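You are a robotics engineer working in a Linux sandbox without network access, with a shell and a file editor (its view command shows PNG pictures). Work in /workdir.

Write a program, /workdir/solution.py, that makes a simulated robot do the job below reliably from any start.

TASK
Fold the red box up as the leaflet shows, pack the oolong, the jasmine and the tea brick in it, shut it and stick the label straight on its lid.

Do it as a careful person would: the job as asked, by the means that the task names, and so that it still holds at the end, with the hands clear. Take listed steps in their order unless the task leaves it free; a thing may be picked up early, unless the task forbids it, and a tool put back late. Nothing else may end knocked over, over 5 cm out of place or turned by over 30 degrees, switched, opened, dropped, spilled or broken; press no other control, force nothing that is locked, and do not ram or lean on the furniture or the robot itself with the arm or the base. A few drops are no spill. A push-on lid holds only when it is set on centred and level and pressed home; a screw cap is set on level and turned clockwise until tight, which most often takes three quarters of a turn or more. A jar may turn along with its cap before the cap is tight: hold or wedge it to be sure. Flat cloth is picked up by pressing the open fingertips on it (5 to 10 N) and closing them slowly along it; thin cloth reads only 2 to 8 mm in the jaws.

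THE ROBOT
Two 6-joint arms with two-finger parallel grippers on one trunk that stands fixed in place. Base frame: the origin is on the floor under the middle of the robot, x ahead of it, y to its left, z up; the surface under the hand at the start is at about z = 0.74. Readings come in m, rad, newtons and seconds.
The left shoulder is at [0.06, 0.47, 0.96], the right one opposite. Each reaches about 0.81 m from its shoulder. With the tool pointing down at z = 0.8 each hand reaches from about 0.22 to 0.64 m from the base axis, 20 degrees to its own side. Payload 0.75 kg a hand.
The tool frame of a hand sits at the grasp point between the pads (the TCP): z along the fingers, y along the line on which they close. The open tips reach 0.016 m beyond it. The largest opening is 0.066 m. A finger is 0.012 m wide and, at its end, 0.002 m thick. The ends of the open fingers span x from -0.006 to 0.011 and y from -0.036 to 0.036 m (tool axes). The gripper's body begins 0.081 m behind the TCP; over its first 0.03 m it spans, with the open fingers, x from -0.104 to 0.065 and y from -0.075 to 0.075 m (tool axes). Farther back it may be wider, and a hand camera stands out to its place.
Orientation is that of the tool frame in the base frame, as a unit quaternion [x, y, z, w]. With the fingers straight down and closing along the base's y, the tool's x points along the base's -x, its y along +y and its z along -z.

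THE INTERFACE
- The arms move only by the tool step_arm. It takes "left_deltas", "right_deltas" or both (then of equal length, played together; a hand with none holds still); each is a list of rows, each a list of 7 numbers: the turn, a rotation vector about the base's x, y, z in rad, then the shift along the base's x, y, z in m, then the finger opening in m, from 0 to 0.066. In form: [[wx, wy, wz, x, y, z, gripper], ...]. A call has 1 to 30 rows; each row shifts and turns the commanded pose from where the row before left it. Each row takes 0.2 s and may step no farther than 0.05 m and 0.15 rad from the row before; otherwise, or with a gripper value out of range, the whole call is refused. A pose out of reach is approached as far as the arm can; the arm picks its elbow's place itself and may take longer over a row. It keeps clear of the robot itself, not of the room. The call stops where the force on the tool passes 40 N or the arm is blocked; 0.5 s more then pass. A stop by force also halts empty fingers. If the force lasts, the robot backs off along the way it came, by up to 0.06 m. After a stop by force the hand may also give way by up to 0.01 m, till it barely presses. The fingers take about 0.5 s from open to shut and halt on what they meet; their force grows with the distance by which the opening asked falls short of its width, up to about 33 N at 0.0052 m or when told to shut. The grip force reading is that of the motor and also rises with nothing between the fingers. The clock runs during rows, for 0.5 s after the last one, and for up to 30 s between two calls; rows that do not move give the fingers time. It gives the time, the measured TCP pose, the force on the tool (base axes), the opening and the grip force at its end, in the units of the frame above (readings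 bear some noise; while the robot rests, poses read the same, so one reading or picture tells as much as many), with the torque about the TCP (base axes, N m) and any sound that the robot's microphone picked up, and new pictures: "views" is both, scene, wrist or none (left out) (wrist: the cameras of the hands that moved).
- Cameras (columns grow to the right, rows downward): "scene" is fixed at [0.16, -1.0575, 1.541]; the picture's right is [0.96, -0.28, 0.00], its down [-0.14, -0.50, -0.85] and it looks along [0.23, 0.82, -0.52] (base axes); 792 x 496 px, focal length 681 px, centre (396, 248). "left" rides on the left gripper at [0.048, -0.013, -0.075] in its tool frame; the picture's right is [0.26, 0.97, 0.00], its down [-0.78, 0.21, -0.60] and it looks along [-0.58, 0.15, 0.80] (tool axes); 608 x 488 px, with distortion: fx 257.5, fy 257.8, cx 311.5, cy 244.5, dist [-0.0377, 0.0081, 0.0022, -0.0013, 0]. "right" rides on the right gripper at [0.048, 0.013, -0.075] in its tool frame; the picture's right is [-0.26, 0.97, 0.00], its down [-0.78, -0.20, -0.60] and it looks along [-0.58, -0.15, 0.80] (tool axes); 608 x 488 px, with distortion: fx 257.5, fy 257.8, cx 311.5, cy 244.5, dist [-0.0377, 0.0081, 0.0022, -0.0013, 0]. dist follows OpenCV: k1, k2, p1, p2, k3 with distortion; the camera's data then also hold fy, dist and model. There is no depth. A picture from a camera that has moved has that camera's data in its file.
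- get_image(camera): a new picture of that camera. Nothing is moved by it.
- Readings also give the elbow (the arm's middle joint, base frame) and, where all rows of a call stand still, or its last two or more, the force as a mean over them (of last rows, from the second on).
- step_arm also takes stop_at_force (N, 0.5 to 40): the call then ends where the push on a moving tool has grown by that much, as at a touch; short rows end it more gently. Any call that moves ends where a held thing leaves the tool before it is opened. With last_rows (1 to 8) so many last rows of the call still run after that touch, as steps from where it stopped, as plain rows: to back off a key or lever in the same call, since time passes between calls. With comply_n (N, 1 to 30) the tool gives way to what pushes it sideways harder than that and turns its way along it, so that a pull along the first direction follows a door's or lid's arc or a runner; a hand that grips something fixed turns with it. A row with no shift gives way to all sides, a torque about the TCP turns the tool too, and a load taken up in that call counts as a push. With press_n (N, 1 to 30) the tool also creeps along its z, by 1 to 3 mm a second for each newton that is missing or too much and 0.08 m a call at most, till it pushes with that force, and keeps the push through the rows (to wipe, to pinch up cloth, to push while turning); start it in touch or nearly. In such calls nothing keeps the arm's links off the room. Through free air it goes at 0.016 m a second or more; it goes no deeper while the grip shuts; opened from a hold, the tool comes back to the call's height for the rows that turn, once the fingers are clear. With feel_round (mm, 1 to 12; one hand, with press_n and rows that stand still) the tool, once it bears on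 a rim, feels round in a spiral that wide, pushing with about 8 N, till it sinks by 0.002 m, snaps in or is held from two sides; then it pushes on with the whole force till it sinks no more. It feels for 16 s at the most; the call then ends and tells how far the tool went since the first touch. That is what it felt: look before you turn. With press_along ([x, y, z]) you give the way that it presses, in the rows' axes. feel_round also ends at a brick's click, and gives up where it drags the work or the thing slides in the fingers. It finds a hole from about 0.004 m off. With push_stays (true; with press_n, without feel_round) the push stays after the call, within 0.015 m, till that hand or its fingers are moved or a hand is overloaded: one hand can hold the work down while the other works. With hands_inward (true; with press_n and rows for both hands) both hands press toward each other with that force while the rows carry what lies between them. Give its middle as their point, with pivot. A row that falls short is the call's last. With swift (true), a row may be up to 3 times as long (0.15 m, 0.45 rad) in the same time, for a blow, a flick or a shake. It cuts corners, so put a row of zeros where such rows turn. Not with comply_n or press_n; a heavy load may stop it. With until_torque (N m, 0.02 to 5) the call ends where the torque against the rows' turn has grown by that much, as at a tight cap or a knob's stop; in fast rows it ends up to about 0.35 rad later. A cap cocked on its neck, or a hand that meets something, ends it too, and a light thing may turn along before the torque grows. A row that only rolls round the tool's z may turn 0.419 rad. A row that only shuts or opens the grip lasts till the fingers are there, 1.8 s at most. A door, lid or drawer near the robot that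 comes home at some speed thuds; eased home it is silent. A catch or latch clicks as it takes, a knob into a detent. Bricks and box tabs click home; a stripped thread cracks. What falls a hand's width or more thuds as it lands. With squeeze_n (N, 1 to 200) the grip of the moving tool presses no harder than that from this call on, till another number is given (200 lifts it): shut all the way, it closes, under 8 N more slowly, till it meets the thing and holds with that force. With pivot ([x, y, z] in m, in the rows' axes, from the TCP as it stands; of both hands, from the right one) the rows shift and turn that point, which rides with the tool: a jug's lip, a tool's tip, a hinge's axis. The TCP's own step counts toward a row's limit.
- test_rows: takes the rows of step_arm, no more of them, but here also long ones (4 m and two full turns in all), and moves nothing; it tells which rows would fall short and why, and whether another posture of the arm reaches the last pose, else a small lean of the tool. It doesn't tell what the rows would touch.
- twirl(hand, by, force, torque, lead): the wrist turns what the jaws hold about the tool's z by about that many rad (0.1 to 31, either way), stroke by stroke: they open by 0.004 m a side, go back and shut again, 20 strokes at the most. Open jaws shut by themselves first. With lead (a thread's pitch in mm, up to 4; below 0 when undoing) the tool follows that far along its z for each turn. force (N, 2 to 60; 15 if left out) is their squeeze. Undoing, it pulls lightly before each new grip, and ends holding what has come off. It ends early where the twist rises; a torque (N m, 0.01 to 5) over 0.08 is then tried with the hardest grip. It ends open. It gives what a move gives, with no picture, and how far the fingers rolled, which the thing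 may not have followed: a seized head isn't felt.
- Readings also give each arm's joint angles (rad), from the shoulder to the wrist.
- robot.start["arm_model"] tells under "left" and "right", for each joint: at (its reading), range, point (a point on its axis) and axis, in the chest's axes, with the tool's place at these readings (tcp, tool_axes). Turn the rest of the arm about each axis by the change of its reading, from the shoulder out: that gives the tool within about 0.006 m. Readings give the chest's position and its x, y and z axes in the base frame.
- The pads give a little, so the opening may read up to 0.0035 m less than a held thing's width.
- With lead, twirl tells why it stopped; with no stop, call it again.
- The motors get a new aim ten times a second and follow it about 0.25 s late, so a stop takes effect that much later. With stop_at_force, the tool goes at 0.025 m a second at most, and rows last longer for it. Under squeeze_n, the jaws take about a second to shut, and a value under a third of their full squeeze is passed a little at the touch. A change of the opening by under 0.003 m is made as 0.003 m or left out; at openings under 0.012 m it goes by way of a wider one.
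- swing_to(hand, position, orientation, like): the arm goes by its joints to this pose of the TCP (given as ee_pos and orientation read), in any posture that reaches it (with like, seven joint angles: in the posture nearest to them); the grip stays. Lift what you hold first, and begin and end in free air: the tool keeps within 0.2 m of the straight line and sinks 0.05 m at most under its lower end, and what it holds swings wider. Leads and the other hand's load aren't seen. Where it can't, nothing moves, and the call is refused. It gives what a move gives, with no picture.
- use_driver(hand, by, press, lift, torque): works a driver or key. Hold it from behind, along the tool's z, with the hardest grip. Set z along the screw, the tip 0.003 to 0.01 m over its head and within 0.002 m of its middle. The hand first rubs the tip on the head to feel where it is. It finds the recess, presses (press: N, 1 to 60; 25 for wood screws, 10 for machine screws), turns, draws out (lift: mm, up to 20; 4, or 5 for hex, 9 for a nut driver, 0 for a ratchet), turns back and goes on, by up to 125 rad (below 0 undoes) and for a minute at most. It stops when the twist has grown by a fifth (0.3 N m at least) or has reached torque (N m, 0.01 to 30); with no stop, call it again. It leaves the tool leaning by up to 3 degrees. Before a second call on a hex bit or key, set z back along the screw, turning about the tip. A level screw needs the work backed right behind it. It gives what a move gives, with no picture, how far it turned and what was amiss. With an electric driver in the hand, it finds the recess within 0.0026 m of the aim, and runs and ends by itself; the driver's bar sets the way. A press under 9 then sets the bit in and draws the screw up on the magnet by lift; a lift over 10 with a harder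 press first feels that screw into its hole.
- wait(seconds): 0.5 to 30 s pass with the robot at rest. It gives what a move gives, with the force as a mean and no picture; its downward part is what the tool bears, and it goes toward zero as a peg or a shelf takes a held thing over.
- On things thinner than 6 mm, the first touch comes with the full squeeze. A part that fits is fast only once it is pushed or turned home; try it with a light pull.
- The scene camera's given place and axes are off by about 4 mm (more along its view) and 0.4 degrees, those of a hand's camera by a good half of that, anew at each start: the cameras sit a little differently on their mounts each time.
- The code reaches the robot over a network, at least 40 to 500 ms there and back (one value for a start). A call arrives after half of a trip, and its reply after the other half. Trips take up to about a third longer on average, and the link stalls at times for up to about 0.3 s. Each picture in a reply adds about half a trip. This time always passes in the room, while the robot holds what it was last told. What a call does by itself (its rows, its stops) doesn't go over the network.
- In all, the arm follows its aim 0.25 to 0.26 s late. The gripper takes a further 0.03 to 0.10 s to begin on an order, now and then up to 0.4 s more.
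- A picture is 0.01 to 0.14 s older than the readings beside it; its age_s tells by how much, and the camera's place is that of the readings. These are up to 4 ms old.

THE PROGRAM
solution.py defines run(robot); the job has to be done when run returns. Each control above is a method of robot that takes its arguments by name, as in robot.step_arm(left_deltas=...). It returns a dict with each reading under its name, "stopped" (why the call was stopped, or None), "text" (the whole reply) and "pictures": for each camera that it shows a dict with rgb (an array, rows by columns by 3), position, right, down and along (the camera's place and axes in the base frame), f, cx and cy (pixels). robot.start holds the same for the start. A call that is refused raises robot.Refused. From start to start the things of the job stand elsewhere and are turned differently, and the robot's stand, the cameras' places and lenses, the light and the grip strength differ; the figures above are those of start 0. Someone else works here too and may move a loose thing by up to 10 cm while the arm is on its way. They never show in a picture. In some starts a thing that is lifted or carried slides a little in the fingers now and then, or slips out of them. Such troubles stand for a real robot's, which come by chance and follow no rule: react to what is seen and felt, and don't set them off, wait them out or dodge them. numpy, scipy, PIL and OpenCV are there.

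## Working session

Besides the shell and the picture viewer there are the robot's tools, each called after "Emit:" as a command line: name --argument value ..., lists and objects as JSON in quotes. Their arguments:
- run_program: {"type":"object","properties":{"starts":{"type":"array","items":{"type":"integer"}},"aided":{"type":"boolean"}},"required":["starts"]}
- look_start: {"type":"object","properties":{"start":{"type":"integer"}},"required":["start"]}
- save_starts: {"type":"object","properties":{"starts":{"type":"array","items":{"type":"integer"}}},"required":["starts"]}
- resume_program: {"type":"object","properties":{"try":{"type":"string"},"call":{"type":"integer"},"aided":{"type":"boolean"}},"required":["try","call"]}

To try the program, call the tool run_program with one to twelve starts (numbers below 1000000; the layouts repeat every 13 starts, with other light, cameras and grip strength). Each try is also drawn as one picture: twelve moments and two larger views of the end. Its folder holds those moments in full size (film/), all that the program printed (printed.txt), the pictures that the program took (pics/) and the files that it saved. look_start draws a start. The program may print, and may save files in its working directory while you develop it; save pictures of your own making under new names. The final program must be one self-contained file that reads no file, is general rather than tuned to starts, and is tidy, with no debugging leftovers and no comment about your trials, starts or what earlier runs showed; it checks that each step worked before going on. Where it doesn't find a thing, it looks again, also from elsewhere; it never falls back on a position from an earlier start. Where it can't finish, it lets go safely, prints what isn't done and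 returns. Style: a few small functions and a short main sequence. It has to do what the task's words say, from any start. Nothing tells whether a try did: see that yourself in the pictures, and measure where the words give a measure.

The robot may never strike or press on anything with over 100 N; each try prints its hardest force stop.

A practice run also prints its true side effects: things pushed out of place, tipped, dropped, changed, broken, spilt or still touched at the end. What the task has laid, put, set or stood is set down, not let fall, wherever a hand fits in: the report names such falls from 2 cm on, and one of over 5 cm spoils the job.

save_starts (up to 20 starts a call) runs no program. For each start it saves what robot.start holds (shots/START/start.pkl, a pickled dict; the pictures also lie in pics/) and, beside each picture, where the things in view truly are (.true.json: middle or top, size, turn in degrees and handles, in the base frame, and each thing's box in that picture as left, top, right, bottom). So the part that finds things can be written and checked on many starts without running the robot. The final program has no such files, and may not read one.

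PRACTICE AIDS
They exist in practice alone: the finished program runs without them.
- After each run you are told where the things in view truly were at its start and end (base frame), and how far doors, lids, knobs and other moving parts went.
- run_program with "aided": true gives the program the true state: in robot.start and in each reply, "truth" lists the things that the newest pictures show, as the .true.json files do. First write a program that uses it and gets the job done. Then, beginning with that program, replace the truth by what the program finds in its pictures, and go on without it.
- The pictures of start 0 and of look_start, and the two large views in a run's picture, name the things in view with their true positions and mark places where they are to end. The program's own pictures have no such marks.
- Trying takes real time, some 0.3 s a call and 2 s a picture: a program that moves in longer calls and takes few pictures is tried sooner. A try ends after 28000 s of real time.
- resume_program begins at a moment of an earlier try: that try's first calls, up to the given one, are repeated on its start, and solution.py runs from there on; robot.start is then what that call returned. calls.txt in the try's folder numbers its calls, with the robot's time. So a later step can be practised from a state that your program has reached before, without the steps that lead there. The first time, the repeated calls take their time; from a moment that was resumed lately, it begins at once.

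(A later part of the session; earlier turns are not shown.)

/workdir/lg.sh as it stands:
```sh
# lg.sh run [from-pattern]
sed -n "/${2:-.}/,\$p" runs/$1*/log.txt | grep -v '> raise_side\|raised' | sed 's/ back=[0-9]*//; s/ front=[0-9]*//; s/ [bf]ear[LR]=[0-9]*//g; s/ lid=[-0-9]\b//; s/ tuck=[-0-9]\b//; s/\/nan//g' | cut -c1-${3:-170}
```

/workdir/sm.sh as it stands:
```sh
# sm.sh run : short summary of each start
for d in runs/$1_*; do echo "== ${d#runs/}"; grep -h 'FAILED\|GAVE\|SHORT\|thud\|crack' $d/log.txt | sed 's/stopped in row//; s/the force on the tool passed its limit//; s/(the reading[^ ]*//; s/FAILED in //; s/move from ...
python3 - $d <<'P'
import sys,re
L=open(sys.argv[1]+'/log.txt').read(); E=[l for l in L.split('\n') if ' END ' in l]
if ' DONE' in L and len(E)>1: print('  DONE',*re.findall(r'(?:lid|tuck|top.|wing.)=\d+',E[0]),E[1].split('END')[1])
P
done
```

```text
truly, at the start (base frame, m): red box middle [0.394, 0.049, 0.741], turned -100.0 degrees; oolong middle [0.266, 0.235, 0.758], turned 122.0 degrees; red box inside top [0.398, 0.048, 0.743], turned -100.0 degrees; jasmine middle [0.618, 0.382, 0.758], turned 112.0 degrees; tea brick middle [0.508, 0.286, 0.751], turned 75.0 degrees; label middle [0.549, -0.314, 0.815], turned -105.0 degrees; red box right outer wall middle [0.374, -0.069, 0.741], turned to -0.0 degrees (shut 90.0, open 0.0); red box right wall top middle [0.369, -0.097, 0.741], turned to -0.0 degrees (shut 90.0, open 0.0); red box right front ear middle [0.3, -0.049, 0.741], turned to -0.0 degrees (shut 90.0, open 0.0); red box right inner wall middle [0.364, -0.125, 0.741], turned to 0.0 degrees (shut 90.0, open 0.0); red box right back ear middle [0.449, -0.075, 0.741], turned to 0.0 degrees (shut 90.0, open 0.0);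 red box front wall middle [0.318, 0.062, 0.741], turned to 0.0 degrees (shut 90.0, open 0.0); red box back wall middle [0.47, 0.035, 0.741], turned to -0.0 degrees (shut 90.0, open 0.0); red box right lid wing middle [0.528, -0.076, 0.741], turned to 0.0 degrees (shut 90.0, open 0.0); red box lid middle [0.544, 0.023, 0.741], turned to -0.0 degrees (shut 90.0, open 0.0); red box left front ear middle [0.338, 0.172, 0.741], turned to -0.0 degrees (shut 90.0, open 0.0)
truly, at the end (base frame, m): label middle [0.362, 0.008, 0.792], turned -95.0 degrees; red box right wall top middle [0.356, -0.063, 0.792], turned to 90.9 degrees (shut 90.0, open 0.0); red box left wall top middle [0.372, 0.117, 0.792], turned to 91.3 degrees (shut 90.0, open 0.0); red box left outer wall middle [0.372, 0.12, 0.767], turned to 89.4 degrees (shut 90.0, open 0.0); red box right outer wall middle [0.356, -0.066, 0.767], turned to 89.4 degrees (shut 90.0, open 0.0); red box right lid wing middle [0.357, -0.052, 0.772], turned to 97.9 degrees (shut 90.0, open 0.0); red box left lid wing middle [0.372, 0.107, 0.772], turned to 93.8 degrees (shut 90.0, open 0.0); red box right inner wall middle [0.356, -0.059, 0.768], turned to 88.3 degrees (shut 90.0, open 0.0); red box left inner wall middle [0.372, 0.113, 0.768], turned to 87.9 degrees (shut 90.0, open 0.0); red box lid middle [0.365, 0.027, 0.79], turned to 91.3 degrees (shut 90.0, open 0.0); red box front wall middle [0.312, 0.032, 0.767], turned to 89.3 degrees (shut 90.0, open 0.0); red box tuck flap middle [0.315, 0.031, 0.766], turned to 88.2 degrees (shut 90.0, open 0.0); red box back wall middle [0.415, 0.022, 0.767], turned to 91.2 degrees (shut 90.0, open 0.0); label feeder middle [0.607, -0.33, 0.777], turned -105.0 degrees
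truly, parts that move: red box right outer wall turns from 90 (shut) to 0 (open) degrees: -0 at the start, -0.3 to 90.5 on the way, 89.4 at the end; red box right wall top turns from 90 (shut) to 0 (open) degrees: -0 at the start, -0.9 to 95.5 on the way, 90.9 at the end; red box right front ear turns from 90 (shut) to 0 (open) degrees: -0 at the start, -8.9 to 156.9 on the way, 89.4 at the end; red box right inner wall turns from 90 (shut) to 0 (open) degrees: 0 at the start, 0 to 135.4 on the way, 88.3 at the end; red box right back ear turns from 90 (shut) to 0 (open) degrees: 0 at the start, -1.1 to 147.5 on the way, 89.4 at the end; red box front wall turns from 90 (shut) to 0 (open) degrees: 0 at the start, 0 to 143.7 on the way, 89.3 at the end; red box back wall turns from 90 (shut) to 0 (open) degrees: -0 at the start, -0 to 142.8 on the way, 91.2 at the end; red box right lid wing turns from 90 (shut) to 0 (open) degrees: 0 at the start, 0 to 166.1 on the way, 97.9 at the end
790 DONE

start 68: the program ran to its end; ended at 1507 s after 818 calls; force stops 0; side effects: none; picture: runs/101_start68/film.png
truly, at the start (base frame, m): red box middle [0.354, 0.047, 0.741], turned -114.0 degrees; oolong middle [0.264, 0.317, 0.758], turned 71.0 degrees; red box inside top [0.358, 0.045, 0.743], turned -114.0 degrees; jasmine middle [0.382, 0.312, 0.758], turned 47.0 degrees; tea brick middle [0.524, 0.263, 0.751], turned 8.0 degrees; label middle [0.46, -0.384, 0.815], turned -61.0 degrees; red box right back ear middle [0.379, -0.086, 0.741], turned to 0.0 degrees (shut 90.0, open 0.0); red box right outer wall middle [0.307, -0.062, 0.741], turned to -0.0 degrees (shut 90.0, open 0.0); red box right wall top middle [0.295, -0.089, 0.741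], turned to -0.0 degrees (shut 90.0, open 0.0); red box right inner wall middle [0.284, -0.114, 0.741], turned to 0.0 degrees (shut 90.0, open 0.0); red box right lid wing middle [0.455, -0.107, 0.741], turned to 0.0 degrees (shut 90.0, open 0.0); red box right front ear middle [0.24, -0.026, 0.741], turned to -0.0 degrees (shut 90.0, open 0.0); red box back wall middle [0.425, 0.016, 0.741], turned to -0.0 degrees (shut 90.0, open 0.0); red box lid middle [0.494, -0.014, 0.741], turned to -0.0 degrees (shut 90.0, open 0.0); red box left inner wall middle [0.425, 0.208, 0.741], turned to 0.0 degrees (shut 90.0, open 0.0); red box front wall middle [0.284, 0.078, 0.741], turned to 0.0 degrees (shut 90.0, open 0.0)
truly, at the end (base frame, m): label middle [0.354, 0.013, 0.792], turned -96.0 degrees; red box left wall top middle [0.367, 0.12, 0.792], turned to 91.3 degrees (shut 90.0, open 0.0); red box right wall top middle [0.348, -0.06, 0.793], turned to 90.5 degrees (shut 90.0, open 0.0); red box left outer wall middle [0.367, 0.123, 0.767], turned to 89.4 degrees (shut 90.0, open 0.0); red box right outer wall middle [0.347, -0.063, 0.767], turned to 89.4 degrees (shut 90.0, open 0.0); red box left lid wing middle [0.366, 0.108, 0.772], turned to 99.4 degrees (shut 90.0, open 0.0); red box left inner wall middle [0.366, 0.116, 0.768], turned to 87.9 degrees (shut 90.0, open 0.0); red box right lid wing middle [0.349, -0.049, 0.772], turned to 97.3 degrees (shut 90.0, open 0.0); red box right inner wall middle [0.348, -0.056, 0.768], turned to 88.7 degrees (shut 90.0, open 0.0); red box lid middle [0.358, 0.03, 0.79], turned to 91.4 degrees (shut 90.0, open 0.0); red box front wall middle [0.306, 0.035, 0.767], turned to 89.3 degrees (shut 90.0, open 0.0); red box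 tuck flap middle [0.309, 0.035, 0.766], turned to 88.1 degrees (shut 90.0, open 0.0); red box back wall middle [0.408, 0.025, 0.767], turned to 91.2 degrees (shut 90.0, open 0.0); label feeder middle [0.512, -0.355, 0.777], turned -61.0 degrees; leaflet middle [0.719, 0.06, 0.873], turned -95.0 degrees
truly, parts that move: red box right back ear turns from 90 (shut) to 0 (open) degrees: 0 at the start, -1.2 to 153.9 on the way, 89.4 at the end; red box right outer wall turns from 90 (shut) to 0 (open) degrees: -0 at the start, -0.3 to 90.5 on the way, 89.4 at the end; red box right wall top turns from 90 (shut) to 0 (open) degrees: -0 at the start, -0.8 to 95.8 on the way, 90.5 at the end; red box right inner wall turns from 90 (shut) to 0 (open) degrees: 0 at the start, 0 to 134.8 on the way, 88.7 at the end; red box right lid wing turns from 90 (shut) to 0 (open) degrees: 0 at the start, -0.5 to 163.9 on the way, 97.3 at the end; red box right front ear turns from 90 (shut) to 0 (open) degrees: -0 at the start, -9.5 to 149.5 on the way, 89.4 at the end; red box back wall turns from 90 (shut) to 0 (open) degrees: -0 at the start, -0.1 to 142.6 on the way, 91.2 at the end; red box lid turns from 90 (shut) to 0 (open) degrees: -0 at the start, -1.5 to 91.5 on the way, 91.4 at the end
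815 DONE

start 69: the program ran to its end; ended at 1552 s after 897 calls; force stops 0; side effects: none; picture: runs/101_start69/film.png
truly, at the start (base frame, m): red box middle [0.365, 0.028, 0.741], turned -94.0 degrees; oolong middle [0.645, 0.185, 0.758], turned -96.0 degrees; red box inside top [0.369, 0.027, 0.743], turned -94.0 degrees; jasmine middle [0.603, 0.337, 0.758], turned -38.0 degrees; tea brick middle [0.442, 0.259, 0.751], turned 72.0 degrees; label middle [0.486, -0.348, 0.815], turned -104.0 degrees; red box left inner wall middle [0.378, 0.203, 0.741], turned to 0.0 degrees (shut 90.0, open 0.0); red box left wall top middle [0.376, 0.175, 0.741], turned to -0.0 degrees (shut 90.0, open 0.0); red box left outer wall middle [0.374, 0.146, 0.741], turned to -0.0 degrees (shut 90.0, open 0.0); red box left front ear middle [0.298, 0.145, 0.741], turned to -0.0 degrees (shut 90.0, open 0.0); red box left back ear middle [0.449, 0.134, 0.741], turned to 0.0 degrees (shut 90.0, open 0.0); red box right front ear middle [0.28, -0.078, 0.741], turned to -0.0 degrees (shut 90.0, open 0.0); red box right outer wall middle [0.355, -0.091, 0.741], turned to -0.0 degrees (shut 90.0, open 0.0); red box right wall top middle [0.353, -0.12, 0.741], turned to 0.0 degrees (shut 90.0, open 0.0); red box right inner wall middle [0.351, -0.148, 0.741], turned to 0.0 degrees (shut 90.0, open 0.0); red box front wall middle [0.288, 0.034, 0.741], turned to 0.0 degrees (shut 90.0, open 0.0)
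truly, at the end (base frame, m): label middle [0.354, 0.005, 0.792], turned -96.0 degrees; red box right wall top middle [0.347, -0.064, 0.793], turned to 90.2 degrees (shut 90.0, open 0.0); red box left wall top middle [0.367, 0.116, 0.792], turned to 91.2 degrees (shut 90.0, open 0.0); red box right outer wall middle [0.347, -0.067, 0.767], turned to 89.4 degrees (shut 90.0, open 0.0); red box right lid wing middle [0.349, -0.053, 0.772], turned to 98.9 degrees (shut 90.0, open 0.0); red box left outer wall middle [0.367, 0.119, 0.767], turned to 89.4 degrees (shut 90.0, open 0.0); red box right inner wall middle [0.348, -0.06, 0.768], turned to 89.0 degrees (shut 90.0, open 0.0); red box left lid wing middle [0.366, 0.105, 0.772], turned to 98.4 degrees (shut 90.0, open 0.0); red box left inner wall middle [0.367, 0.112, 0.768], turned to 88.0 degrees (shut 90.0, open 0.0); red box lid middle [0.358, 0.026, 0.79], turned to 91.4 degrees (shut 90.0, open 0.0); red box front wall middle [0.306, 0.032, 0.767], turned to 89.3 degrees (shut 90.0, open 0.0); red box tuck flap middle [0.309, 0.031, 0.766], turned to 88.1 degrees (shut 90.0, open 0.0); red box back wall middle [0.408, 0.02, 0.767], turned to 91.2 degrees (shut 90.0, open 0.0); label feeder middle [0.545, -0.363, 0.777], turned -104.0 degrees
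truly, parts that move: red box left inner wall turns from 90 (shut) to 0 (open) degrees: 0 at the start, 0 to 139.7 on the way, 88 at the end; red box left wall top turns from 90 (shut) to 0 (open) degrees: -0 at the start, -0.1 to 95.3 on the way, 91.2 at the end; red box left outer wall turns from 90 (shut) to 0 (open) degrees: -0 at the start, -0.3 to 90.8 on the way, 89.4 at the end; red box left front ear turns from 90 (shut) to 0 (open) degrees: -0 at the start, -20.1 to 165.8 on the way, 89.5 at the end; red box left back ear turns from 90 (shut) to 0 (open) degrees: 0 at the start, -24 to 159.2 on the way, 89.4 at the end; red box right front ear turns from 90 (shut) to 0 (open) degrees: -0 at the start, -7.2 to 147.2 on the way, 89.4 at the end; red box right outer wall turns from 90 (shut) to 0 (open) degrees: -0 at the start, -0.3 to 90.6 on the way, 89.4 at the end; red box right wall top turns from 90 (shut) to 0 (open) degrees: 0 at the start, 0 to 95.8 on the way, 90.2 at the end
894 DONE

start 70: the program ran to its end; ended at 1445 s after 894 calls; force stops 0; side effects: none; picture: runs/101_start70/film.png
truly, at the start (base frame, m): red box middle [0.554, -0.016, 0.741], turned 90.0 degrees; oolong middle [0.499, 0.287, 0.758], turned -98.0 degrees; red box inside top [0.55, -0.016, 0.743], turned 90.0 degrees; jasmine middle [0.47, 0.379, 0.758], turned -46.0 degrees; tea brick middle [0.354, 0.27, 0.751], turned 40.0 degrees; label middle [0.411, -0.364, 0.815], turned -83.0 degrees; red box right lid wing middle [0.401, 0.085, 0.741], turned to 0.0 degrees (shut 90.0, open 0.0); red box right back ear middle [0.479, 0.096, 0.741], turned to 0.0 degrees (shut 90.0, open 0.0); red box right inner wall middle [0.555, 0.16,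 0.741], turned to 0.0 degrees (shut 90.0, open 0.0); red box right wall top middle [0.555, 0.132, 0.741], turned to -0.0 degrees (shut 90.0, open 0.0); red box tuck flap middle [0.33, -0.015, 0.741], turned to -0.0 degrees (shut 90.0, open 0.0); red box right outer wall middle [0.555, 0.103, 0.741], turned to -0.0 degrees (shut 90.0, open 0.0); red box lid middle [0.402, -0.016, 0.741], turned to -0.0 degrees (shut 90.0, open 0.0); red box left lid wing middle [0.401, -0.116, 0.741], turned to 0.0 degrees (shut 90.0, open 0.0); red box back wall middle [0.477, -0.016, 0.741], turned to -0.0 degrees (shut 90.0, open 0.0); red box left back ear middle [0.478, -0.128, 0.741], turned to 0.0 degrees (shut 90.0, open 0.0)
truly, at the end (base frame, m): label middle [0.37, 0.008, 0.792], turned -95.0 degrees; red box left wall top middle [0.382, 0.119, 0.792], turned to 91.3 degrees (shut 90.0, open 0.0); red box right wall top middle [0.364, -0.061, 0.792], turned to 92.1 degrees (shut 90.0, open 0.0); red box left outer wall middle [0.382, 0.122, 0.767], turned to 89.4 degrees (shut 90.0, open 0.0); red box left lid wing middle [0.381, 0.108, 0.772], turned to 97.8 degrees (shut 90.0, open 0.0); red box left inner wall middle [0.382, 0.115, 0.768], turned to 87.9 degrees (shut 90.0, open 0.0); red box right outer wall middle [0.364, -0.064, 0.767], turned to 89.5 degrees (shut 90.0, open 0.0); red box right lid wing middle [0.365, -0.052, 0.772], turned to 93.4 degrees (shut 90.0, open 0.0); red box right inner wall middle [0.364, -0.057, 0.768], turned to 87.1 degrees (shut 90.0, open 0.0); red box lid middle [0.374, 0.029, 0.79], turned to 91.4 degrees (shut 90.0, open 0.0); red box front wall middle [0.321, 0.034, 0.767], turned to 89.3 degrees (shut 90.0, open 0.0);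 red box tuck flap middle [0.324, 0.034, 0.766], turned to 88.1 degrees (shut 90.0, open 0.0); red box back wall middle [0.424, 0.024, 0.767], turned to 91.2 degrees (shut 90.0, open 0.0); label feeder middle [0.471, -0.357, 0.777], turned -83.0 degrees
truly, parts that move: red box right lid wing turns from 90 (shut) to 0 (open) degrees: 0 at the start, -1.1 to 161.4 on the way, 93.4 at the end; red box right back ear turns from 90 (shut) to 0 (open) degrees: 0 at the start, -1.2 to 153.1 on the way, 89.4 at the end; red box right inner wall turns from 90 (shut) to 0 (open) degrees: 0 at the start, 0 to 134.6 on the way, 87.1 at the end; red box right wall top turns from 90 (shut) to 0 (open) degrees: -0 at the start, -0.7 to 95.6 on the way, 92.1 at the end; red box tuck flap turns from 90 (shut) to 0 (open) degrees: -0 at the start, -0 to 163.8 on the way, 88.1 at the end; red box right outer wall turns from 90 (shut) to 0 (open) degrees: -0 at the start, -0.3 to 90.6 on the way, 89.5 at the end; red box lid turns from 90 (shut) to 0 (open) degrees: -0 at the start, -1.4 to 91.5 on the way, 91.4 at the end; red box left lid wing turns from 90 (shut) to 0 (open) degrees: 0 at the start, 0 to 166.2 on the way, 97.8 at the end
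891 DONE

start 71: the program ran to its end; ended at 1834 s after 991 calls; force stops 0; side effects: none; picture: runs/101_start71/film.png
truly, at the start (base frame, m): red box middle [0.486, 0.125, 0.741], turned 113.0 degrees; oolong middle [0.626, 0.215, 0.758], turned -151.0 degrees; red box inside top [0.483, 0.124, 0.743], turned 113.0 degrees; jasmine middle [0.415, 0.274, 0.761], turned -95.0 degrees; tea brick middle [0.704, 0.207, 0.751], turned -73.0 degrees; label middle [0.545, -0.382, 0.815], turned -57.0 degrees; red box right wall top middle [0.429, 0.262, 0.741], turned to 0.0 degrees (shut 90.0, open 0.0); red box right back ear middle [0.373, 0.2, 0.741], turned to 0.0 degrees (shut 90.0, open 0.0); red box right outer wall middle [0.44, 0.235, 0.741], turned to -0.0 degrees (shut 90.0, open 0.0); red box right inner wall middle [0.418, 0.288, 0.741], turned to 0.0 degrees (shut 90.0, open 0.0); red box left lid wing middle [0.384, -0.026, 0.741], turned to 0.0 degrees (shut 90.0, open 0.0); red box right lid wing middle [0.306, 0.159, 0.741], turned to 0.0 degrees (shut 90.0, open 0.0); red box right front ear middle [0.513, 0.258, 0.741], turned to -0.0 degrees (shut 90.0, open 0.0); red box left back ear middle [0.46, -0.007, 0.741], turned to 0.0 degrees (shut 90.0, open 0.0); red box tuck flap middle [0.279, 0.039, 0.741], turned to -0.0 degrees (shut 90.0, open 0.0); red box back wall middle [0.415, 0.096, 0.741], turned to -0.0 degrees (shut 90.0, open 0.0)
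truly, at the end (base frame, m): label middle [0.377, 0.021, 0.792], turned -92.0 degrees; red box right wall top middle [0.375, -0.049, 0.792], turned to 90.9 degrees (shut 90.0, open 0.0); red box left wall top middle [0.38, 0.132, 0.792], turned to 91.6 degrees (shut 90.0, open 0.0); red box right outer wall middle [0.375, -0.052, 0.767], turned to 89.4 degrees (shut 90.0, open 0.0); red box right lid wing middle [0.375, -0.038, 0.772], turned to 98.5 degrees (shut 90.0, open 0.0); red box right inner wall middle [0.375, -0.045, 0.768], turned to 88.3 degrees (shut 90.0, open 0.0); red box left outer wall middle [0.38, 0.135, 0.767], turned to 89.4 degrees (shut 90.0, open 0.0); red box left lid wing middle [0.38, 0.121, 0.772], turned to 98.2 degrees (shut 90.0, open 0.0); red box left inner wall middle [0.38, 0.128, 0.768], turned to 87.6 degrees (shut 90.0, open 0.0); red box lid middle [0.378, 0.042, 0.79], turned to 91.5 degrees (shut 90.0, open 0.0); red box front wall middle [0.326, 0.043, 0.767], turned to 89.3 degrees (shut 90.0, open 0.0); red box tuck flap middle [0.329, 0.043, 0.766], turned to 88.0 degrees (shut 90.0, open 0.0); red box back wall middle [0.428, 0.04, 0.767], turned to 91.2 degrees (shut 90.0, open 0.0); label feeder middle [0.596, -0.349, 0.777], turned -57.0 degrees
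truly, parts that move: red box right wall top turns from 90 (shut) to 0 (open) degrees: 0 at the start, -0.4 to 95.5 on the way, 90.9 at the end; red box right back ear turns from 90 (shut) to 0 (open) degrees: 0 at the start, -2.2 to 150.4 on the way, 89.4 at the end; red box right outer wall turns from 90 (shut) to 0 (open) degrees: -0 at the start, -0.3 to 90.6 on the way, 89.4 at the end; red box right inner wall turns from 90 (shut) to 0 (open) degrees: 0 at the start, 0 to 134.9 on the way, 88.3 at the end; red box left lid wing turns from 90 (shut) to 0 (open) degrees: 0 at the start, 0 to 164.8 on the way, 98.2 at the end; red box right lid wing turns from 90 (shut) to 0 (open) degrees: 0 at the start, 0 to 165.9 on the way, 98.5 at the end; red box right front ear turns from 90 (shut) to 0 (open) degrees: -0 at the start, -7.5 to 163.1 on the way, 89.4 at the end; red box left back ear turns from 90 (shut) to 0 (open) degrees: 0 at the start, -23.5 to 153.5 on the way, 89.4 at the end
988 DONE

start 72: the program ran to its end; ended at 1336 s after 822 calls; force stops 0; side effects: none; picture: runs/101_start72/film.png
truly, at the start (base frame, m): red box middle [0.358, -0.025, 0.741], turned -88.0 degrees; oolong middle [0.382, 0.275, 0.758], turned -54.0 degrees; red box inside top [0.362, -0.025, 0.743], turned -88.0 degrees; jasmine middle [0.301, 0.354, 0.758], turned 36.0 degrees; tea brick middle [0.54, 0.345, 0.751], turned 130.0 degrees; label middle [0.579, -0.317, 0.815], turned -82.0 degrees; red box left inner wall middle [0.35, 0.15, 0.741], turned to 0.0 degrees (shut 90.0, open 0.0); red box left wall top middle [0.352, 0.122, 0.741], turned to -0.0 degrees (shut 90.0, open 0.0); red box left back ear middle [0.429, 0.09, 0.741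], turned to 0.0 degrees (shut 90.0, open 0.0); red box left outer wall middle [0.353, 0.094, 0.741], turned to -0.0 degrees (shut 90.0, open 0.0); red box left lid wing middle [0.507, 0.081, 0.741], turned to 0.0 degrees (shut 90.0, open 0.0); red box left front ear middle [0.278, 0.084, 0.741], turned to -0.0 degrees (shut 90.0, open 0.0); red box front wall middle [0.281, -0.029, 0.741], turned to 0.0 degrees (shut 90.0, open 0.0); red box right front ear middle [0.287, -0.141, 0.741], turned to -0.0 degrees (shut 90.0, open 0.0); red box right outer wall middle [0.363, -0.144, 0.741], turned to -0.0 degrees (shut 90.0, open 0.0); red box back wall middle [0.435, -0.022, 0.741], turned to -0.0 degrees (shut 90.0, open 0.0)
truly, at the end (base frame, m): label middle [0.366, 0.007, 0.792], turned -93.0 degrees; red box right wall top middle [0.361, -0.06, 0.792], turned to 91.1 degrees (shut 90.0, open 0.0); red box left wall top middle [0.369, 0.12, 0.792], turned to 92.1 degrees (shut 90.0, open 0.0); red box right outer wall middle [0.361, -0.063, 0.767], turned to 89.4 degrees (shut 90.0, open 0.0); red box right lid wing middle [0.362, -0.049, 0.772], turned to 97.0 degrees (shut 90.0, open 0.0); red box right inner wall middle [0.361, -0.056, 0.768], turned to 88.1 degrees (shut 90.0, open 0.0); red box left outer wall middle [0.369, 0.124, 0.767], turned to 89.5 degrees (shut 90.0, open 0.0); red box left lid wing middle [0.369, 0.111, 0.772], turned to 94.9 degrees (shut 90.0, open 0.0); red box left inner wall middle [0.369, 0.117, 0.768], turned to 87.0 degrees (shut 90.0, open 0.0); red box lid middle [0.366, 0.03, 0.79], turned to 91.2 degrees (shut 90.0, open 0.0); red box front wall middle [0.314, 0.033, 0.767], turned to 89.3 degrees (shut 90.0, open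 0.0); red box tuck flap middle [0.317, 0.032, 0.766], turned to 88.3 degrees (shut 90.0, open 0.0); red box back wall middle [0.416, 0.028, 0.767], turned to 91.2 degrees (shut 90.0, open 0.0); label feeder middle [0.638, -0.309, 0.777], turned -82.0 degrees
truly, parts that move: red box left inner wall turns from 90 (shut) to 0 (open) degrees: 0 at the start, 0 to 136.1 on the way, 87 at the end; red box left wall top turns from 90 (shut) to 0 (open) degrees: -0 at the start, -0 to 95.5 on the way, 92.1 at the end; red box left back ear turns from 90 (shut) to 0 (open) degrees: 0 at the start, -24.7 to 141.9 on the way, 89.4 at the end; red box left outer wall turns from 90 (shut) to 0 (open) degrees: -0 at the start, -0.3 to 90.6 on the way, 89.5 at the end; red box left lid wing turns from 90 (shut) to 0 (open) degrees: 0 at the start, 0 to 163.6 on the way, 94.9 at the end; red box left front ear turns from 90 (shut) to 0 (open) degrees: -0 at the start, -22.6 to 151.2 on the way, 89.4 at the end; red box front wall turns from 90 (shut) to 0 (open) degrees: 0 at the start, 0 to 143.8 on the way, 89.3 at the end; red box right front ear turns from 90 (shut) to 0 (open) degrees: -0 at the start, -9 to 153.6 on the way, 89.4 at the end
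819 DONE

start 73: the program ran to its end; ended at 1532 s after 838 calls; force stops 0; side effects: none; picture: runs/101_start73/film.png
truly, at the start (base frame, m): red box middle [0.363, -0.003, 0.741], turned -110.0 degrees; oolong middle [0.508, 0.218, 0.758], turned 58.0 degrees; red box inside top [0.366, -0.004, 0.743], turned -110.0 degrees; jasmine middle [0.321, 0.251, 0.758], turned -99.0 degrees; tea brick middle [0.6, 0.332, 0.751], turned -95.0 degrees; label middle [0.375, -0.329, 0.815], turned -101.0 degrees; red box left inner wall middle [0.424, 0.162, 0.741], turned to 0.0 degrees (shut 90.0, open 0.0); red box left wall top middle [0.414, 0.136, 0.741], turned to -0.0 degrees (shut 90.0, open 0.0); red box left outer wall middle [0.404, 0.109, 0.741], turned to -0.0 degrees (shut 90.0, open 0.0); red box left front ear middle [0.331, 0.129, 0.741], turned to -0.0 degrees (shut 90.0, open 0.0); red box left back ear middle [0.473, 0.076, 0.741], turned to 0.0 degrees (shut 90.0, open 0.0); red box left lid wing middle [0.541, 0.038, 0.741], turned to 0.0 degrees (shut 90.0, open 0.0); red box right front ear middle [0.253, -0.081, 0.741], turned to -0.0 degrees (shut 90.0, open 0.0); red box right outer wall middle [0.321, -0.114, 0.741], turned to -0.0 degrees (shut 90.0, open 0.0); red box right wall top middle [0.311, -0.141, 0.741], turned to -0.0 degrees (shut 90.0, open 0.0); red box front wall middle [0.291, 0.024, 0.741], turned to 0.0 degrees (shut 90.0, open 0.0)
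truly, at the end (base frame, m): red box middle [0.363, 0.047, 0.741], turned -94.0 degrees; oolong middle [0.341, 0.002, 0.761], turned 10.0 degrees; label middle [0.361, 0.028, 0.808], turned -94.0 degrees; red box right wall top middle [0.356, -0.043, 0.792], turned to 90.9 degrees (shut 90.0, open 0.0); red box right lid wing middle [0.354, -0.034, 0.788], turned to 94.3 degrees (shut 90.0, open 0.0); red box left wall top middle [0.369, 0.137, 0.792], turned to 91.3 degrees (shut 90.0, open 0.0); red box left lid wing middle [0.365, 0.126, 0.788], turned to 99.5 degrees (shut 90.0, open 0.0); red box right outer wall middle [0.356, -0.047, 0.767], turned to 89.4 degrees (shut 90.0, open 0.0); red box left outer wall middle [0.37, 0.14, 0.767], turned to 89.4 degrees (shut 90.0, open 0.0); red box lid middle [0.365, 0.046, 0.805], turned to 74.3 degrees (shut 90.0, open 0.0); red box tuck flap middle [0.316, 0.05, 0.796], turned to 100.7 degrees (shut 90.0, open 0.0); red box front wall middle [0.311, 0.05, 0.767], turned to 89.3 degrees (shut 90.0, open 0.0); red box back wall middle [0.414, 0.043, 0.767], turned to 91.1 degrees (shut 90.0, open 0.0); label feeder middle [0.434, -0.341, 0.777], turned -101.0 degrees
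truly, parts that move: red box left inner wall turns from 90 (shut) to 0 (open) degrees: 0 at the start, 0 to 136.5 on the way, 87.9 at the end; red box left wall top turns from 90 (shut) to 0 (open) degrees: -0 at the start, -0 to 95.4 on the way, 91.3 at the end; red box left outer wall turns from 90 (shut) to 0 (open) degrees: -0 at the start, -0.3 to 90.6 on the way, 89.4 at the end; red box left front ear turns from 90 (shut) to 0 (open) degrees: -0 at the start, -22.9 to 158.4 on the way, 89.4 at the end; red box left back ear turns from 90 (shut) to 0 (open) degrees: 0 at the start, -24 to 154.9 on the way, 89.4 at the end; red box left lid wing turns from 90 (shut) to 0 (open) degrees: 0 at the start, 0 to 167.8 on the way, 99.5 at the end; red box right front ear turns from 90 (shut) to 0 (open) degrees: -0 at the start, -21.5 to 151.3 on the way, 89.4 at the end; red box right outer wall turns from 90 (shut) to 0 (open) degrees: -0 at the start, -0.3 to 90.6 on the way, 89.4 at the end
835 DONE

start 74: the program ran to its end; ended at 1743 s after 996 calls; force stops 2, the hardest at 41 N; side effects: none; picture: runs/101_start74/film.png
truly, at the start (base frame, m): red box middle [0.361, 0.004, 0.741], turned -82.0 degrees; oolong middle [0.596, 0.235, 0.758], turned 51.0 degrees; red box inside top [0.365, 0.005, 0.743], turned -82.0 degrees; jasmine middle [0.428, 0.216, 0.758], turned -179.0 degrees; tea brick middle [0.387, 0.296, 0.751], turned -46.0 degrees; label middle [0.458, -0.344, 0.815], turned -102.0 degrees; red box right front ear middle [0.3, -0.117, 0.741], turned to -0.0 degrees (shut 90.0, open 0.0); red box right outer wall middle [0.376, -0.114, 0.741], turned to -0.0 degrees (shut 90.0, open 0.0); red box right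 wall top middle [0.38, -0.142, 0.741], turned to -0.0 degrees (shut 90.0, open 0.0); red box right inner wall middle [0.384, -0.17, 0.741], turned to 0.0 degrees (shut 90.0, open 0.0); red box right back ear middle [0.45, -0.097, 0.741], turned to 0.0 degrees (shut 90.0, open 0.0); red box front wall middle [0.285, -0.006, 0.741], turned to 0.0 degrees (shut 90.0, open 0.0); red box left inner wall middle [0.337, 0.179, 0.741], turned to 0.0 degrees (shut 90.0, open 0.0); red box left wall top middle [0.341, 0.151, 0.741], turned to 0.0 degrees (shut 90.0, open 0.0); red box left back ear middle [0.421, 0.126, 0.741], turned to 0.0 degrees (shut 90.0, open 0.0); red box back wall middle [0.437, 0.015, 0.741], turned to -0.0 degrees (shut 90.0, open 0.0)
truly, at the end (base frame, m): red box middle [0.334, 0.056, 0.741], turned -103.0 degrees; label middle [0.329, 0.034, 0.794], turned -104.0 degrees; red box left wall top middle [0.354, 0.144, 0.793], turned to 88.5 degrees (shut 90.0, open 0.0); red box right wall top middle [0.313, -0.032, 0.793], turned to 90.2 degrees (shut 90.0, open 0.0); red box left outer wall middle [0.355, 0.147, 0.767], turned to 89.4 degrees (shut 90.0, open 0.0); red box left lid wing middle [0.352, 0.133, 0.774], turned to 99.0 degrees (shut 90.0, open 0.0); red box left inner wall middle [0.353, 0.14, 0.768], turned to 90.7 degrees (shut 90.0, open 0.0); red box right outer wall middle [0.313, -0.035, 0.767], turned to 89.4 degrees (shut 90.0, open 0.0); red box right lid wing middle [0.316, -0.023, 0.773], turned to 94.7 degrees (shut 90.0, open 0.0); red box right inner wall middle [0.314, -0.028, 0.768], turned to 89.0 degrees (shut 90.0, open 0.0); red box lid middle [0.334, 0.056, 0.792], turned to 89.9 degrees (shut 90.0, open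 0.0); red box tuck flap middle [0.286, 0.067, 0.769], turned to 89.6 degrees (shut 90.0, open 0.0); red box front wall middle [0.283, 0.068, 0.767], turned to 89.3 degrees (shut 90.0, open 0.0); red box back wall middle [0.384, 0.044, 0.767], turned to 91.1 degrees (shut 90.0, open 0.0); label feeder middle [0.517, -0.356, 0.777], turned -102.0 degrees
truly, parts that move: red box right front ear turns from 90 (shut) to 0 (open) degrees: -0 at the start, -9.8 to 146.4 on the way, 89.4 at the end; red box right outer wall turns from 90 (shut) to 0 (open) degrees: -0 at the start, -0.3 to 90.6 on the way, 89.4 at the end; red box right wall top turns from 90 (shut) to 0 (open) degrees: -0 at the start, -0.2 to 95.6 on the way, 90.2 at the end; red box right inner wall turns from 90 (shut) to 0 (open) degrees: 0 at the start, 0 to 138.3 on the way, 89 at the end; red box right back ear turns from 90 (shut) to 0 (open) degrees: 0 at the start, -9 to 156.5 on the way, 89.4 at the end; red box front wall turns from 90 (shut) to 0 (open) degrees: 0 at the start, 0 to 144.3 on the way, 89.3 at the end; red box left inner wall turns from 90 (shut) to 0 (open) degrees: 0 at the start, 0 to 138.1 on the way, 90.7 at the end; red box left wall top turns from 90 (shut) to 0 (open) degrees: 0 at the start, 0 to 95.3 on the way, 88.5 at the end
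993 DONE

start 75: the program ran to its end; ended at 1713 s after 902 calls; force stops 0; side effects: none; picture: runs/101_start75/film.png
truly, at the start (base frame, m): red box middle [0.317, 0.039, 0.741], turned -82.0 degrees; oolong middle [0.376, 0.299, 0.758], turned -39.0 degrees; red box inside top [0.321, 0.039, 0.743], turned -82.0 degrees; jasmine middle [0.383, 0.223, 0.758], turned -168.0 degrees; tea brick middle [0.476, 0.272, 0.751], turned -153.0 degrees; label middle [0.469, -0.386, 0.815], turned -66.0 degrees; red box right outer wall middle [0.334, -0.079, 0.741], turned to -0.0 degrees (shut 90.0, open 0.0); red box right wall top middle [0.338, -0.108, 0.741], turned to -0.0 degrees (shut 90.0, open 0.0); red box right inner wall middle [0.341, -0.136, 0.741], turned to 0.0 degrees (shut 90.0, open 0.0); red box left lid wing middle [0.455, 0.159, 0.741], turned to 0.0 degrees (shut 90.0, open 0.0); red box right back ear middle [0.408, -0.062, 0.741], turned to 0.0 degrees (shut 90.0, open 0.0); red box right front ear middle [0.258, -0.083, 0.741], turned to -0.0 degrees (shut 90.0, open 0.0); red box left back ear middle [0.377, 0.16, 0.741], turned to 0.0 degrees (shut 90.0, open 0.0); red box left inner wall middle [0.293, 0.213, 0.741], turned to 0.0 degrees (shut 90.0, open 0.0); red box back wall middle [0.394, 0.049, 0.741], turned to -0.0 degrees (shut 90.0, open 0.0); red box left wall top middle [0.297, 0.185, 0.741], turned to -0.0 degrees (shut 90.0, open 0.0)
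truly, at the end (base frame, m): red box middle [0.318, 0.068, 0.741], turned -97.0 degrees; label middle [0.317, 0.047, 0.807], turned -96.0 degrees; red box left wall top middle [0.329, 0.157, 0.792], turned to 91.0 degrees (shut 90.0, open 0.0); red box left lid wing middle [0.325, 0.147, 0.787], turned to 98.3 degrees (shut 90.0, open 0.0); red box left outer wall middle [0.33, 0.161, 0.767], turned to 89.4 degrees (shut 90.0, open 0.0); red box right wall top middle [0.307, -0.022, 0.792], turned to 91.7 degrees (shut 90.0, open 0.0); red box right lid wing middle [0.305, -0.011, 0.787], turned to 97.5 degrees (shut 90.0, open 0.0); red box right outer wall middle [0.307, -0.025, 0.767], turned to 89.4 degrees (shut 90.0, open 0.0); red box lid middle [0.32, 0.068, 0.805], turned to 74.8 degrees (shut 90.0, open 0.0); red box tuck flap middle [0.271, 0.073, 0.795], turned to 100.6 degrees (shut 90.0, open 0.0); red box front wall middle [0.267, 0.074, 0.767], turned to 89.3 degrees (shut 90.0, open 0.0); red box back wall middle [0.369, 0.062, 0.767], turned to 91.2 degrees (shut 90.0, open 0.0); label feeder middle [0.524, -0.362, 0.777], turned -66.0 degrees
truly, parts that move: red box right outer wall turns from 90 (shut) to 0 (open) degrees: -0 at the start, -0.3 to 90.5 on the way, 89.4 at the end; red box right wall top turns from 90 (shut) to 0 (open) degrees: -0 at the start, -0.1 to 95.6 on the way, 91.7 at the end; red box right inner wall turns from 90 (shut) to 0 (open) degrees: 0 at the start, 0 to 135.3 on the way, 87.4 at the end; red box left lid wing turns from 90 (shut) to 0 (open) degrees: 0 at the start, 0 to 165.6 on the way, 98.3 at the end; red box right back ear turns from 90 (shut) to 0 (open) degrees: 0 at the start, -1.2 to 156.5 on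 the way, 89.4 at the end; red box right front ear turns from 90 (shut) to 0 (open) degrees: -0 at the start, -9.7 to 147.6 on the way, 89.4 at the end; red box left back ear turns from 90 (shut) to 0 (open) degrees: 0 at the start, -24.4 to 153.2 on the way, 89.4 at the end; red box left inner wall turns from 90 (shut) to 0 (open) degrees: 0 at the start, 0 to 138.2 on the way, 88.1 at the end
899 GAVE UP Failed('the label is not straight in its place') ['persist:131
```

```bash
cd /workdir && sh sm.sh 101 170 9
```

```text
== 101_start64
265 SHORT left  meet the robot's body; short by 0.008 m and 0.035 rad) (35 25 0 138 -62 -33 -76) (60 48 0 76 0 36 -6)
268 lift_wall : a hand falls short of its aim l(-132 -74 27)e(0 0 0)w44.5 r(-2 -10 1)e(8 -3 -4)w3.7
269 SHORT left  meet the robot's body; short by 0.017 m and 0.07 rad) (35 25 0 138 -62 -34 -76) (60 48 0 76 0 36 -6)
292 lift_wall : a hand falls short of its aim l(-134 -88 33)e(0 0 0)w43.9 r(-3 -12 1)e(6 -5 -4)w3.1
293 SHORT left  meet the robot's body; short by 0.017 m and 0.052 rad) (35 23 0 140 -69 -33 -71) (61 47 0 77 1 36 -5)
338 pull :  2 (left hand):  at 40 N  l(-118 26 6)e(0 0 0)w0.0 r(113 37 8)e(0 0 0)w0.0
  DONE lid=72 topL=92 topR=93 tuck=101 wingL=97  oolon(48 -14 21 -59 0) jasmi(4 25 21 -118 0) tea b(-40 21 14 89 0) label(19 4 70 0 18)
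== 101_start65
264 run :  1 (left hand):  at 48 N  l(-137 96 101)e(0 0 0)w56.9 r(55 -50 40)e(0 0 0)w2.5
320 FAILED swing refused left r(53 -58 94)e(-2 0 1)w36.4
  DONE lid=91 topL=92 topR=92 tuck=88 wingL=98 wingR=98  oolon(48 -13 21 -15 0) jasmi(12 27 21 -7 0) tea b(-46 0 14 -90 0) label(22 -0 52 0 3)
== 101_start66
707 pack_tea : the tea brick cannot be put aside 
716 travel : the left hand cannot make the [371. -85. 840.] 
716 GAVE UP Failed('the left hand cannot make the [371. -85. 840.]') ['pack_tea:985', 'pack:978', 'travel:492', 'posture:110']
== 101_start67
157 SHORT left  meet the robot's body; short by 0.004 m and 0.0 rad) (40 27 0 134 -69 -35 -68) (60 49 0 74 -3 39 1)
  DONE lid=91 topL=91 topR=91 tuck=88 wingL=94 wingR=98  oolon(46 -13 21 111 0) jasmi(6 26 21 164 0) tea b(-46 -0 14 92 0) label(19 -0 52 0 2)
== 101_start68
== 101_start69
  DONE lid=91 topL=91 topR=90 tuck=88 wingL=98 wingR=99  oolon(44 -11 21 -12 0) jasmi(7 26 21 29 0) tea b(-44 4 14 89 0) label(21 -1 52 0 3)
== 101_start70
342 FAILED swing refused left l(-148 -1 109)e(0 3 -0)w0.0 r(57 -55 37)e(0 -2 -0)w2.3
  DONE lid=91 topL=91 topR=92 tuck=88 wingL=98 wingR=93  oolon(48 -15 21 -87 0) jasmi(7 25 21 -15 0) tea b(-43 3 14 91 0) label(21 -1 52 1 3)
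== 101_start71
  DONE lid=92 topL=92 topR=91 tuck=88 wingL=98 wingR=98  oolon(47 -15 21 -131 0) jasmi(4 25 21 -70 0) tea b(-45 -3 14 -89 0) label(21 1 52 0 3)
== 101_start72
  DONE lid=91 topL=92 topR=91 tuck=88 wingL=95 wingR=97  oolon(53 -12 21 -28 0) jasmi(3 24 21 46 0) tea b(-45 4 14 94 0) label(23 2 52 0 2)
== 101_start73
792 stick_label : the label is not straight in its place 
  DONE lid=74 topL=91 topR=91 tuck=101 wingL=100 wingR=94  oolon(46 -19 21 104 0) jasmi(7 25 21 -88 0) tea b(-54 3 14 -98 0) label(19 -1 68 0 15)
== 101_start74
818 insist : the lid does not stay shut 
846 crease_lid :  4 (left hand):  at 41 N  l(-88 -12 50)e(0 0 0)w32.4 r(90 -8 43)e(0 0 0)w26.1
951 stick_label : the label is not straight in its place 
  DONE lid=90 topL=88 topR=90 tuck=90 wingL=99 wingR=95  oolon(56 21 21 114 0) jasmi(9 26 21 -135 0) tea b(-46 6 14 -92 0) label(23 0 54 -1 1)
== 101_start75
208 SHORT left  meet the robot's body; short by 0.003 m and 0.017 rad) (40 27 0 133 -65 -33 -71) (58 47 0 78 2 37 -3)
857 stick_label : the label is not straight in its place 
899 GAVE UP Failed('the label is not straight in its place') ['persist:1319', 'stick_label:1308']
```

```bash
cd /workdir && for k in 73 75; do echo == $k; sh lg.sh 101_start$k "STEP 7" 190 | sed 's/ inner[LR]=[0-9]*//g; s/ top[LR]=[0-9]*//g'; done
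```

```text
== 73
540 STEP 7 folding the flaps of the lid
540 forced to (369 45 -109)
540  > slide_packed
547  * clamped box(368 39 -108) err(1 6 -1) l(-95 -3 25)e(2 2 0)w0.0 r(101 -4 15)e(4 1 -10)w0.0
552   fit 0.78 box(368 39 -108) err(-0 -0 -0)
552  > centre_box
552  > slide_packed
559  * clamped box(366 55 -96) err(2 1 2) l(-99 -3 22)e(-2 2 -3)w0.0 r(97 -11 22)e(-0 -6 -3)w0.0
564   fit 0.77 box(366 55 -96) err(-0 1 0)
564  > push_tuck
571   see 0.62 l box(365 55 -97) err(2 0 1)
585  * tuck tuck=153 box(367 55 -98) err(0 0 2) l(-30 37 130)e(-5 9 4)w0.0 r(69 49 87)e(1 -0 -1)w1.9
592   fit 0.77 box(368 54 -97) err(2 2 0) !tuck=82/91
592  > centre_box
592  > push_wing left
612  * wingL tuck=79 wingL=150 box(367 53 -97) err(-1 2 1) l(-52 27 118)e(4 1 2)w0.0
621   fit 0.73 box(366 52 -96) err(0 -0 0)
621  > centre_box
621  > push_wing right
643  * wingR tuck=78 wingR=150 box(366 52 -96) err(1 1 0) r(52 25 117)e(-3 -2 2)w0.0
653   fit 0.71 box(366 53 -96) err(0 0 -0)
653  > centre_box
653 STEP 8 shutting the lid
653  > crease_lid
653  > centre_box
663  * pinched  l(-67 49 125)e(-2 1 1)w10.9 r(65 49 123)e(0 2 -1)w10.2
667  * 72 wingL=168 wingR=158 box(366 53 -97) err(0 0 1) l(-69 -13 73)e(-4 6 2)w9.3 r(66 -12 73)e(1 6 3)w10.2
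673   fit 0.71 lid=29 tuck=76/74 box(368 52 -98) err(0 1 0)
673  > tuck_in
673  > centre_box
687  * entry lid=59 tuck=126 wingR=94 box(369 51 -97) err(-1 2 -1) l(16 -23 85)e(4 2 6)w27.5 r(10 59 43)e(-2 2 5)w0.0
689  * in lid=70 tuck=117 wingR=94 box(369 51 -97) err(-1 2 -1) l(16 -30 74)e(4 2 7)w27.8 r(10 59 43)e(-2 2 5)w0.0
692  * pressed tuck=93 wingL=100 wingR=94 box(362 55 -97) err(6 -2 -1) l(12 -51 36)e(0 -1 -1)w63.7 r(10 59 45)e(-2 2 7)w0.0
699   fit 0.74 lid=51 box(363 57 -99) err(1 0 1) !wingL=90/100
699  > tuck_in
699  > centre_box
709  * entry lid=62 tuck=125 wingL=100 wingR=94 box(363 55 -99) err(1 2 1) l(14 -27 80)e(2 -1 1)w28.2 r(12 57 39)e(0 1 1)w0.0
711  * in lid=71 tuck=120 wingL=100 wingR=94 box(363 56 -99) err(1 1 1) l(14 -31 71)e(2 2 4)w27.8 r(12 57 41)e(0 1 3)w0.0
714  * pressed wingL=100 wingR=94 box(358 58 -99) err(6 -1 1) l(12 -51 36)e(0 -1 -1)w63.4 r(12 57 42)e(-0 1 4)w0.0
721   fit 0.70 lid=86/70 box(357 58 -99) err(1 1 -0) !wingL=90/100 !tuck=90/102
721 STEP 9 sticking the label on
721  > centre_box
721  > take_label right
723   look label 0 (378 -330 258) (3 -1 815 -101 0)
729  * label shut lid=70 tuck=102 wingL=100 box(357 58 -99) err(1 1 -0) r(379 67 77)e(-1 1 1)w0.0 (380 77 75 -102 19)
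738  * label over lid=70 tuck=102 wingL=100 wingR=94 box(357 58 -99) err(1 1 -0) l(-10 10 129)e(0 -0 -1)w65.0 r(23 -15 85)e(1 0 -2)w0.0 (22 -3 77 -99 31)
739   label error [-0.5 -1.5  0. ] 72
742  * label over lid=70 tuck=102 wingL=100 wingR=94 box(357 58 -99) err(-1 2 -0) l(-9 12 129)e(0 0 -1)w65.0 r(23 -14 88)e(0 -0 1)w0.0 (21 -3 78 -100 32)
743   label error [-2. -3.  0.] 75
747  * label over lid=70 tuck=102 wingL=100 wingR=94 box(357 58 -99) err(-1 3 -0) l(-8 13 129)e(1 1 -1)w65.0 r(25 -10 87)e(0 1 0)w0.0 (24 1 78 -100 33)
748   label error [0.5 0.  0. ] 74
750  * label laid lid=82 tuck=97 wingL=100 wingR=94 box(358 58 -99) err(-2 3 -0) l(-7 13 129)e(2 0 -1)w65.0 r(22 -12 68)e(-3 -2 4)w0.0 (21 1 64 -99 8)
757  * label free wingL=100 wingR=94 box(358 57 -99) err(-2 4 -0) l(18 13 57)e(0 1 3)w0.0 (22 -0 52 -99 3)
788   label error [16.8 -1.2  1.3] 52
792   fit 0.66 lid=90/91 box(359 42 -96) err(1 1 -0) !wingL=90/100
792 FAILED in stick_label : the label is not straight in its place 
792  > back_off left
794  > back_off right
800   fit 0.67 box(359 42 -96) err(1 1 -0) !wingL=90/100
830   label error [-0.  -3.5 -0. ] 52
835   fit 0.66 lid=89/74 box(363 47 -94) err(1 -1 0) !wingL=90/100 !tuck=90/101
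835 DONE
838 END lid=74 outerL=89 outerR=89 tuck=101 wingL=100 wingR=94 box(363 47 -94) err(1 -1 0)
838 END oolon(46 -19 21 104 0) jasmi(7 25 21 -88 0) tea b(-54 3 14 -98 0) label(19 -1 68 0 15)
== 75
625 STEP 7 folding the flaps of the lid
625 forced to (375 37 -79)
625  > slide_packed
633  * clamped box(371 38 -81) err(4 -1 2) l(-97 -2 24)e(-0 3 -1)w0.0 r(97 -6 29)e(-0 -1 4)w0.0
638   fit 0.82 box(371 38 -81) err(3 -3 1)
638  > centre_box
638  > slide_packed
645  * clamped box(366 31 -92) err(2 3 -2) l(-95 -7 25)e(2 -2 0)w0.0 r(99 0 24)e(2 5 -1)w0.0
650   fit 0.82 box(366 32 -92) err(3 -1 -0)
650  > push_tuck
658   see 0.55 l box(365 32 -93) err(9 -2 0)
672  * tuck tuck=154 box(367 32 -95) err(7 -2 2) l(-30 37 131)e(-5 9 4)w0.0 r(70 47 86)e(2 0 -2)w2.0
679   fit 0.81 box(367 32 -93) err(5 -3 1) !tuck=82/92
679  > centre_box
679  > push_wing left
682   see 0.88 r box(367 32 -93) err(6 2 -0)
700  * wingL tuck=80 wingL=146 box(367 31 -93) err(2 -1 -0) l(-54 26 116)e(1 -0 0)w0.0
709   fit 0.78 box(366 31 -93) err(4 -2 0)
709  > centre_box
709  > push_wing right
732  * wingR tuck=76 wingL=87 wingR=153 box(367 31 -94) err(5 -4 1) r(52 26 118)e(-3 -1 2)w0.0
741   fit 0.78 box(367 31 -94) err(4 -1 -0)
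741  > centre_box
741 STEP 8 shutting the lid
741  > crease_lid
741  > centre_box
752  * pinched  l(-66 48 126)e(-2 0 2)w9.7 r(66 49 125)e(1 1 1)w10.5
756  * 72 wingL=164 wingR=164 box(372 29 -94) err(-1 1 -0) l(-66 -16 73)e(-2 2 3)w9.6 r(65 -13 75)e(1 5 5)w10.7
762   fit 0.77 lid=30 tuck=76/74 box(373 30 -95) err(4 -1 0)
762  > tuck_in
762  > centre_box
773  * entry lid=61 tuck=124 wingR=98 box(375 30 -95) err(2 -1 0) l(15 -26 83)e(3 -0 4)w27.8 r(10 60 41)e(-2 3 3)w0.0
775  * in lid=71 tuck=117 wingR=98 box(375 29 -95) err(2 -0 0) l(15 -31 73)e(3 1 5)w26.7 r(11 60 39)e(-1 3 1)w0.0
778  * pressed tuck=93 wingR=98 box(367 32 -95) err(10 -3 0) l(11 -50 37)e(-1 -1 1)w64.2 r(11 60 39)e(-1 3 1)w0.0
785   fit 0.79 lid=84 box(366 32 -96) err(5 0 -0)
785 STEP 9 sticking the label on
785  > centre_box
785  > take_label right
787   look label 0 (472 -390 293) (3 -4 815 -66 0)
792  * label shut lid=69 tuck=102 wingL=98 box(366 32 -96) err(5 0 -0) r(416 135 78)e(-0 1 2)w0.1 (405 143 77 -66 0)
801  * label over lid=70 tuck=102 wingR=98 box(366 32 -96) err(5 0 -0) l(-7 11 133)e(3 1 3)w65.3 r(22 -15 87)e(-0 0 -0)w0.0 (19 -6 77 -96 31)
802   label error [-2.5 -0.5  0. ] 74
805  * label over lid=70 tuck=102 wingR=98 box(366 32 -96) err(2 -0 -0) l(-7 15 133)e(3 2 3)w65.3 r(25 -14 87)e(1 1 -0)w0.0 (23 -4 77 -95 29)
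806   label error [ 3.  -1.5  0. ] 74
808  * label over lid=70 tuck=102 wingR=98 box(366 32 -96) err(1 -0 0) l(-7 15 133)e(4 1 3)w65.3 r(21 -14 87)e(-0 -1 0)w0.0 (20 -3 77 -95 29)
809   label error [-1.5 -1.5  0. ] 74
811  * label over lid=70 tuck=102 wingR=98 box(366 32 -96) err(1 -0 0) l(-7 15 133)e(4 2 3)w65.3 r(22 -12 87)e(-1 -1 0)w0.0 (21 -2 77 -95 30)
812   label error [0.  0.5 0. ] 74
814  * label laid lid=83 tuck=96 wingR=98 box(368 32 -96) err(-0 -0 0) l(-7 15 133)e(4 2 3)w65.3 r(23 -10 66)e(-1 1 2)w0.0 (20 1 63 -95 6)
822  * label free wingL=98 wingR=98 box(367 33 -95) err(1 -1 -1) l(17 13 57)e(-1 1 3)w0.0 (20 -1 52 -94 3)
853   label error [  1.5 -29.5  -0. ] 52
857   fit 0.74 lid=79 box(336 48 -97) err(4 -2 0)
857 FAILED in stick_label : the label is not straight in its place 
857  > back_off left
859  > back_off right
865   fit 0.74 box(336 48 -97) err(4 -2 -0)
895   label error [-17.  -24.5  -0. ] 52
899   fit 0.77 lid=75/75 box(318 68 -97) err(5 -1 -0)
899 FAILED in stick_label : the label is not straight in its place 
899 GAVE UP Failed('the label is not straight in its place') ['persist:1319', 'stick_label:1308']
902 END lid=75 outerL=89 outerR=89 tuck=101 wingL=98 wingR=98 box(318 68 -97) err(5 -1 -0)
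902 END oolon(48 -12 21 -31 0) jasmi(4 27 21 -118 0) tea b(-49 4 14 -89 0) label(21 2 67 1 14)
```

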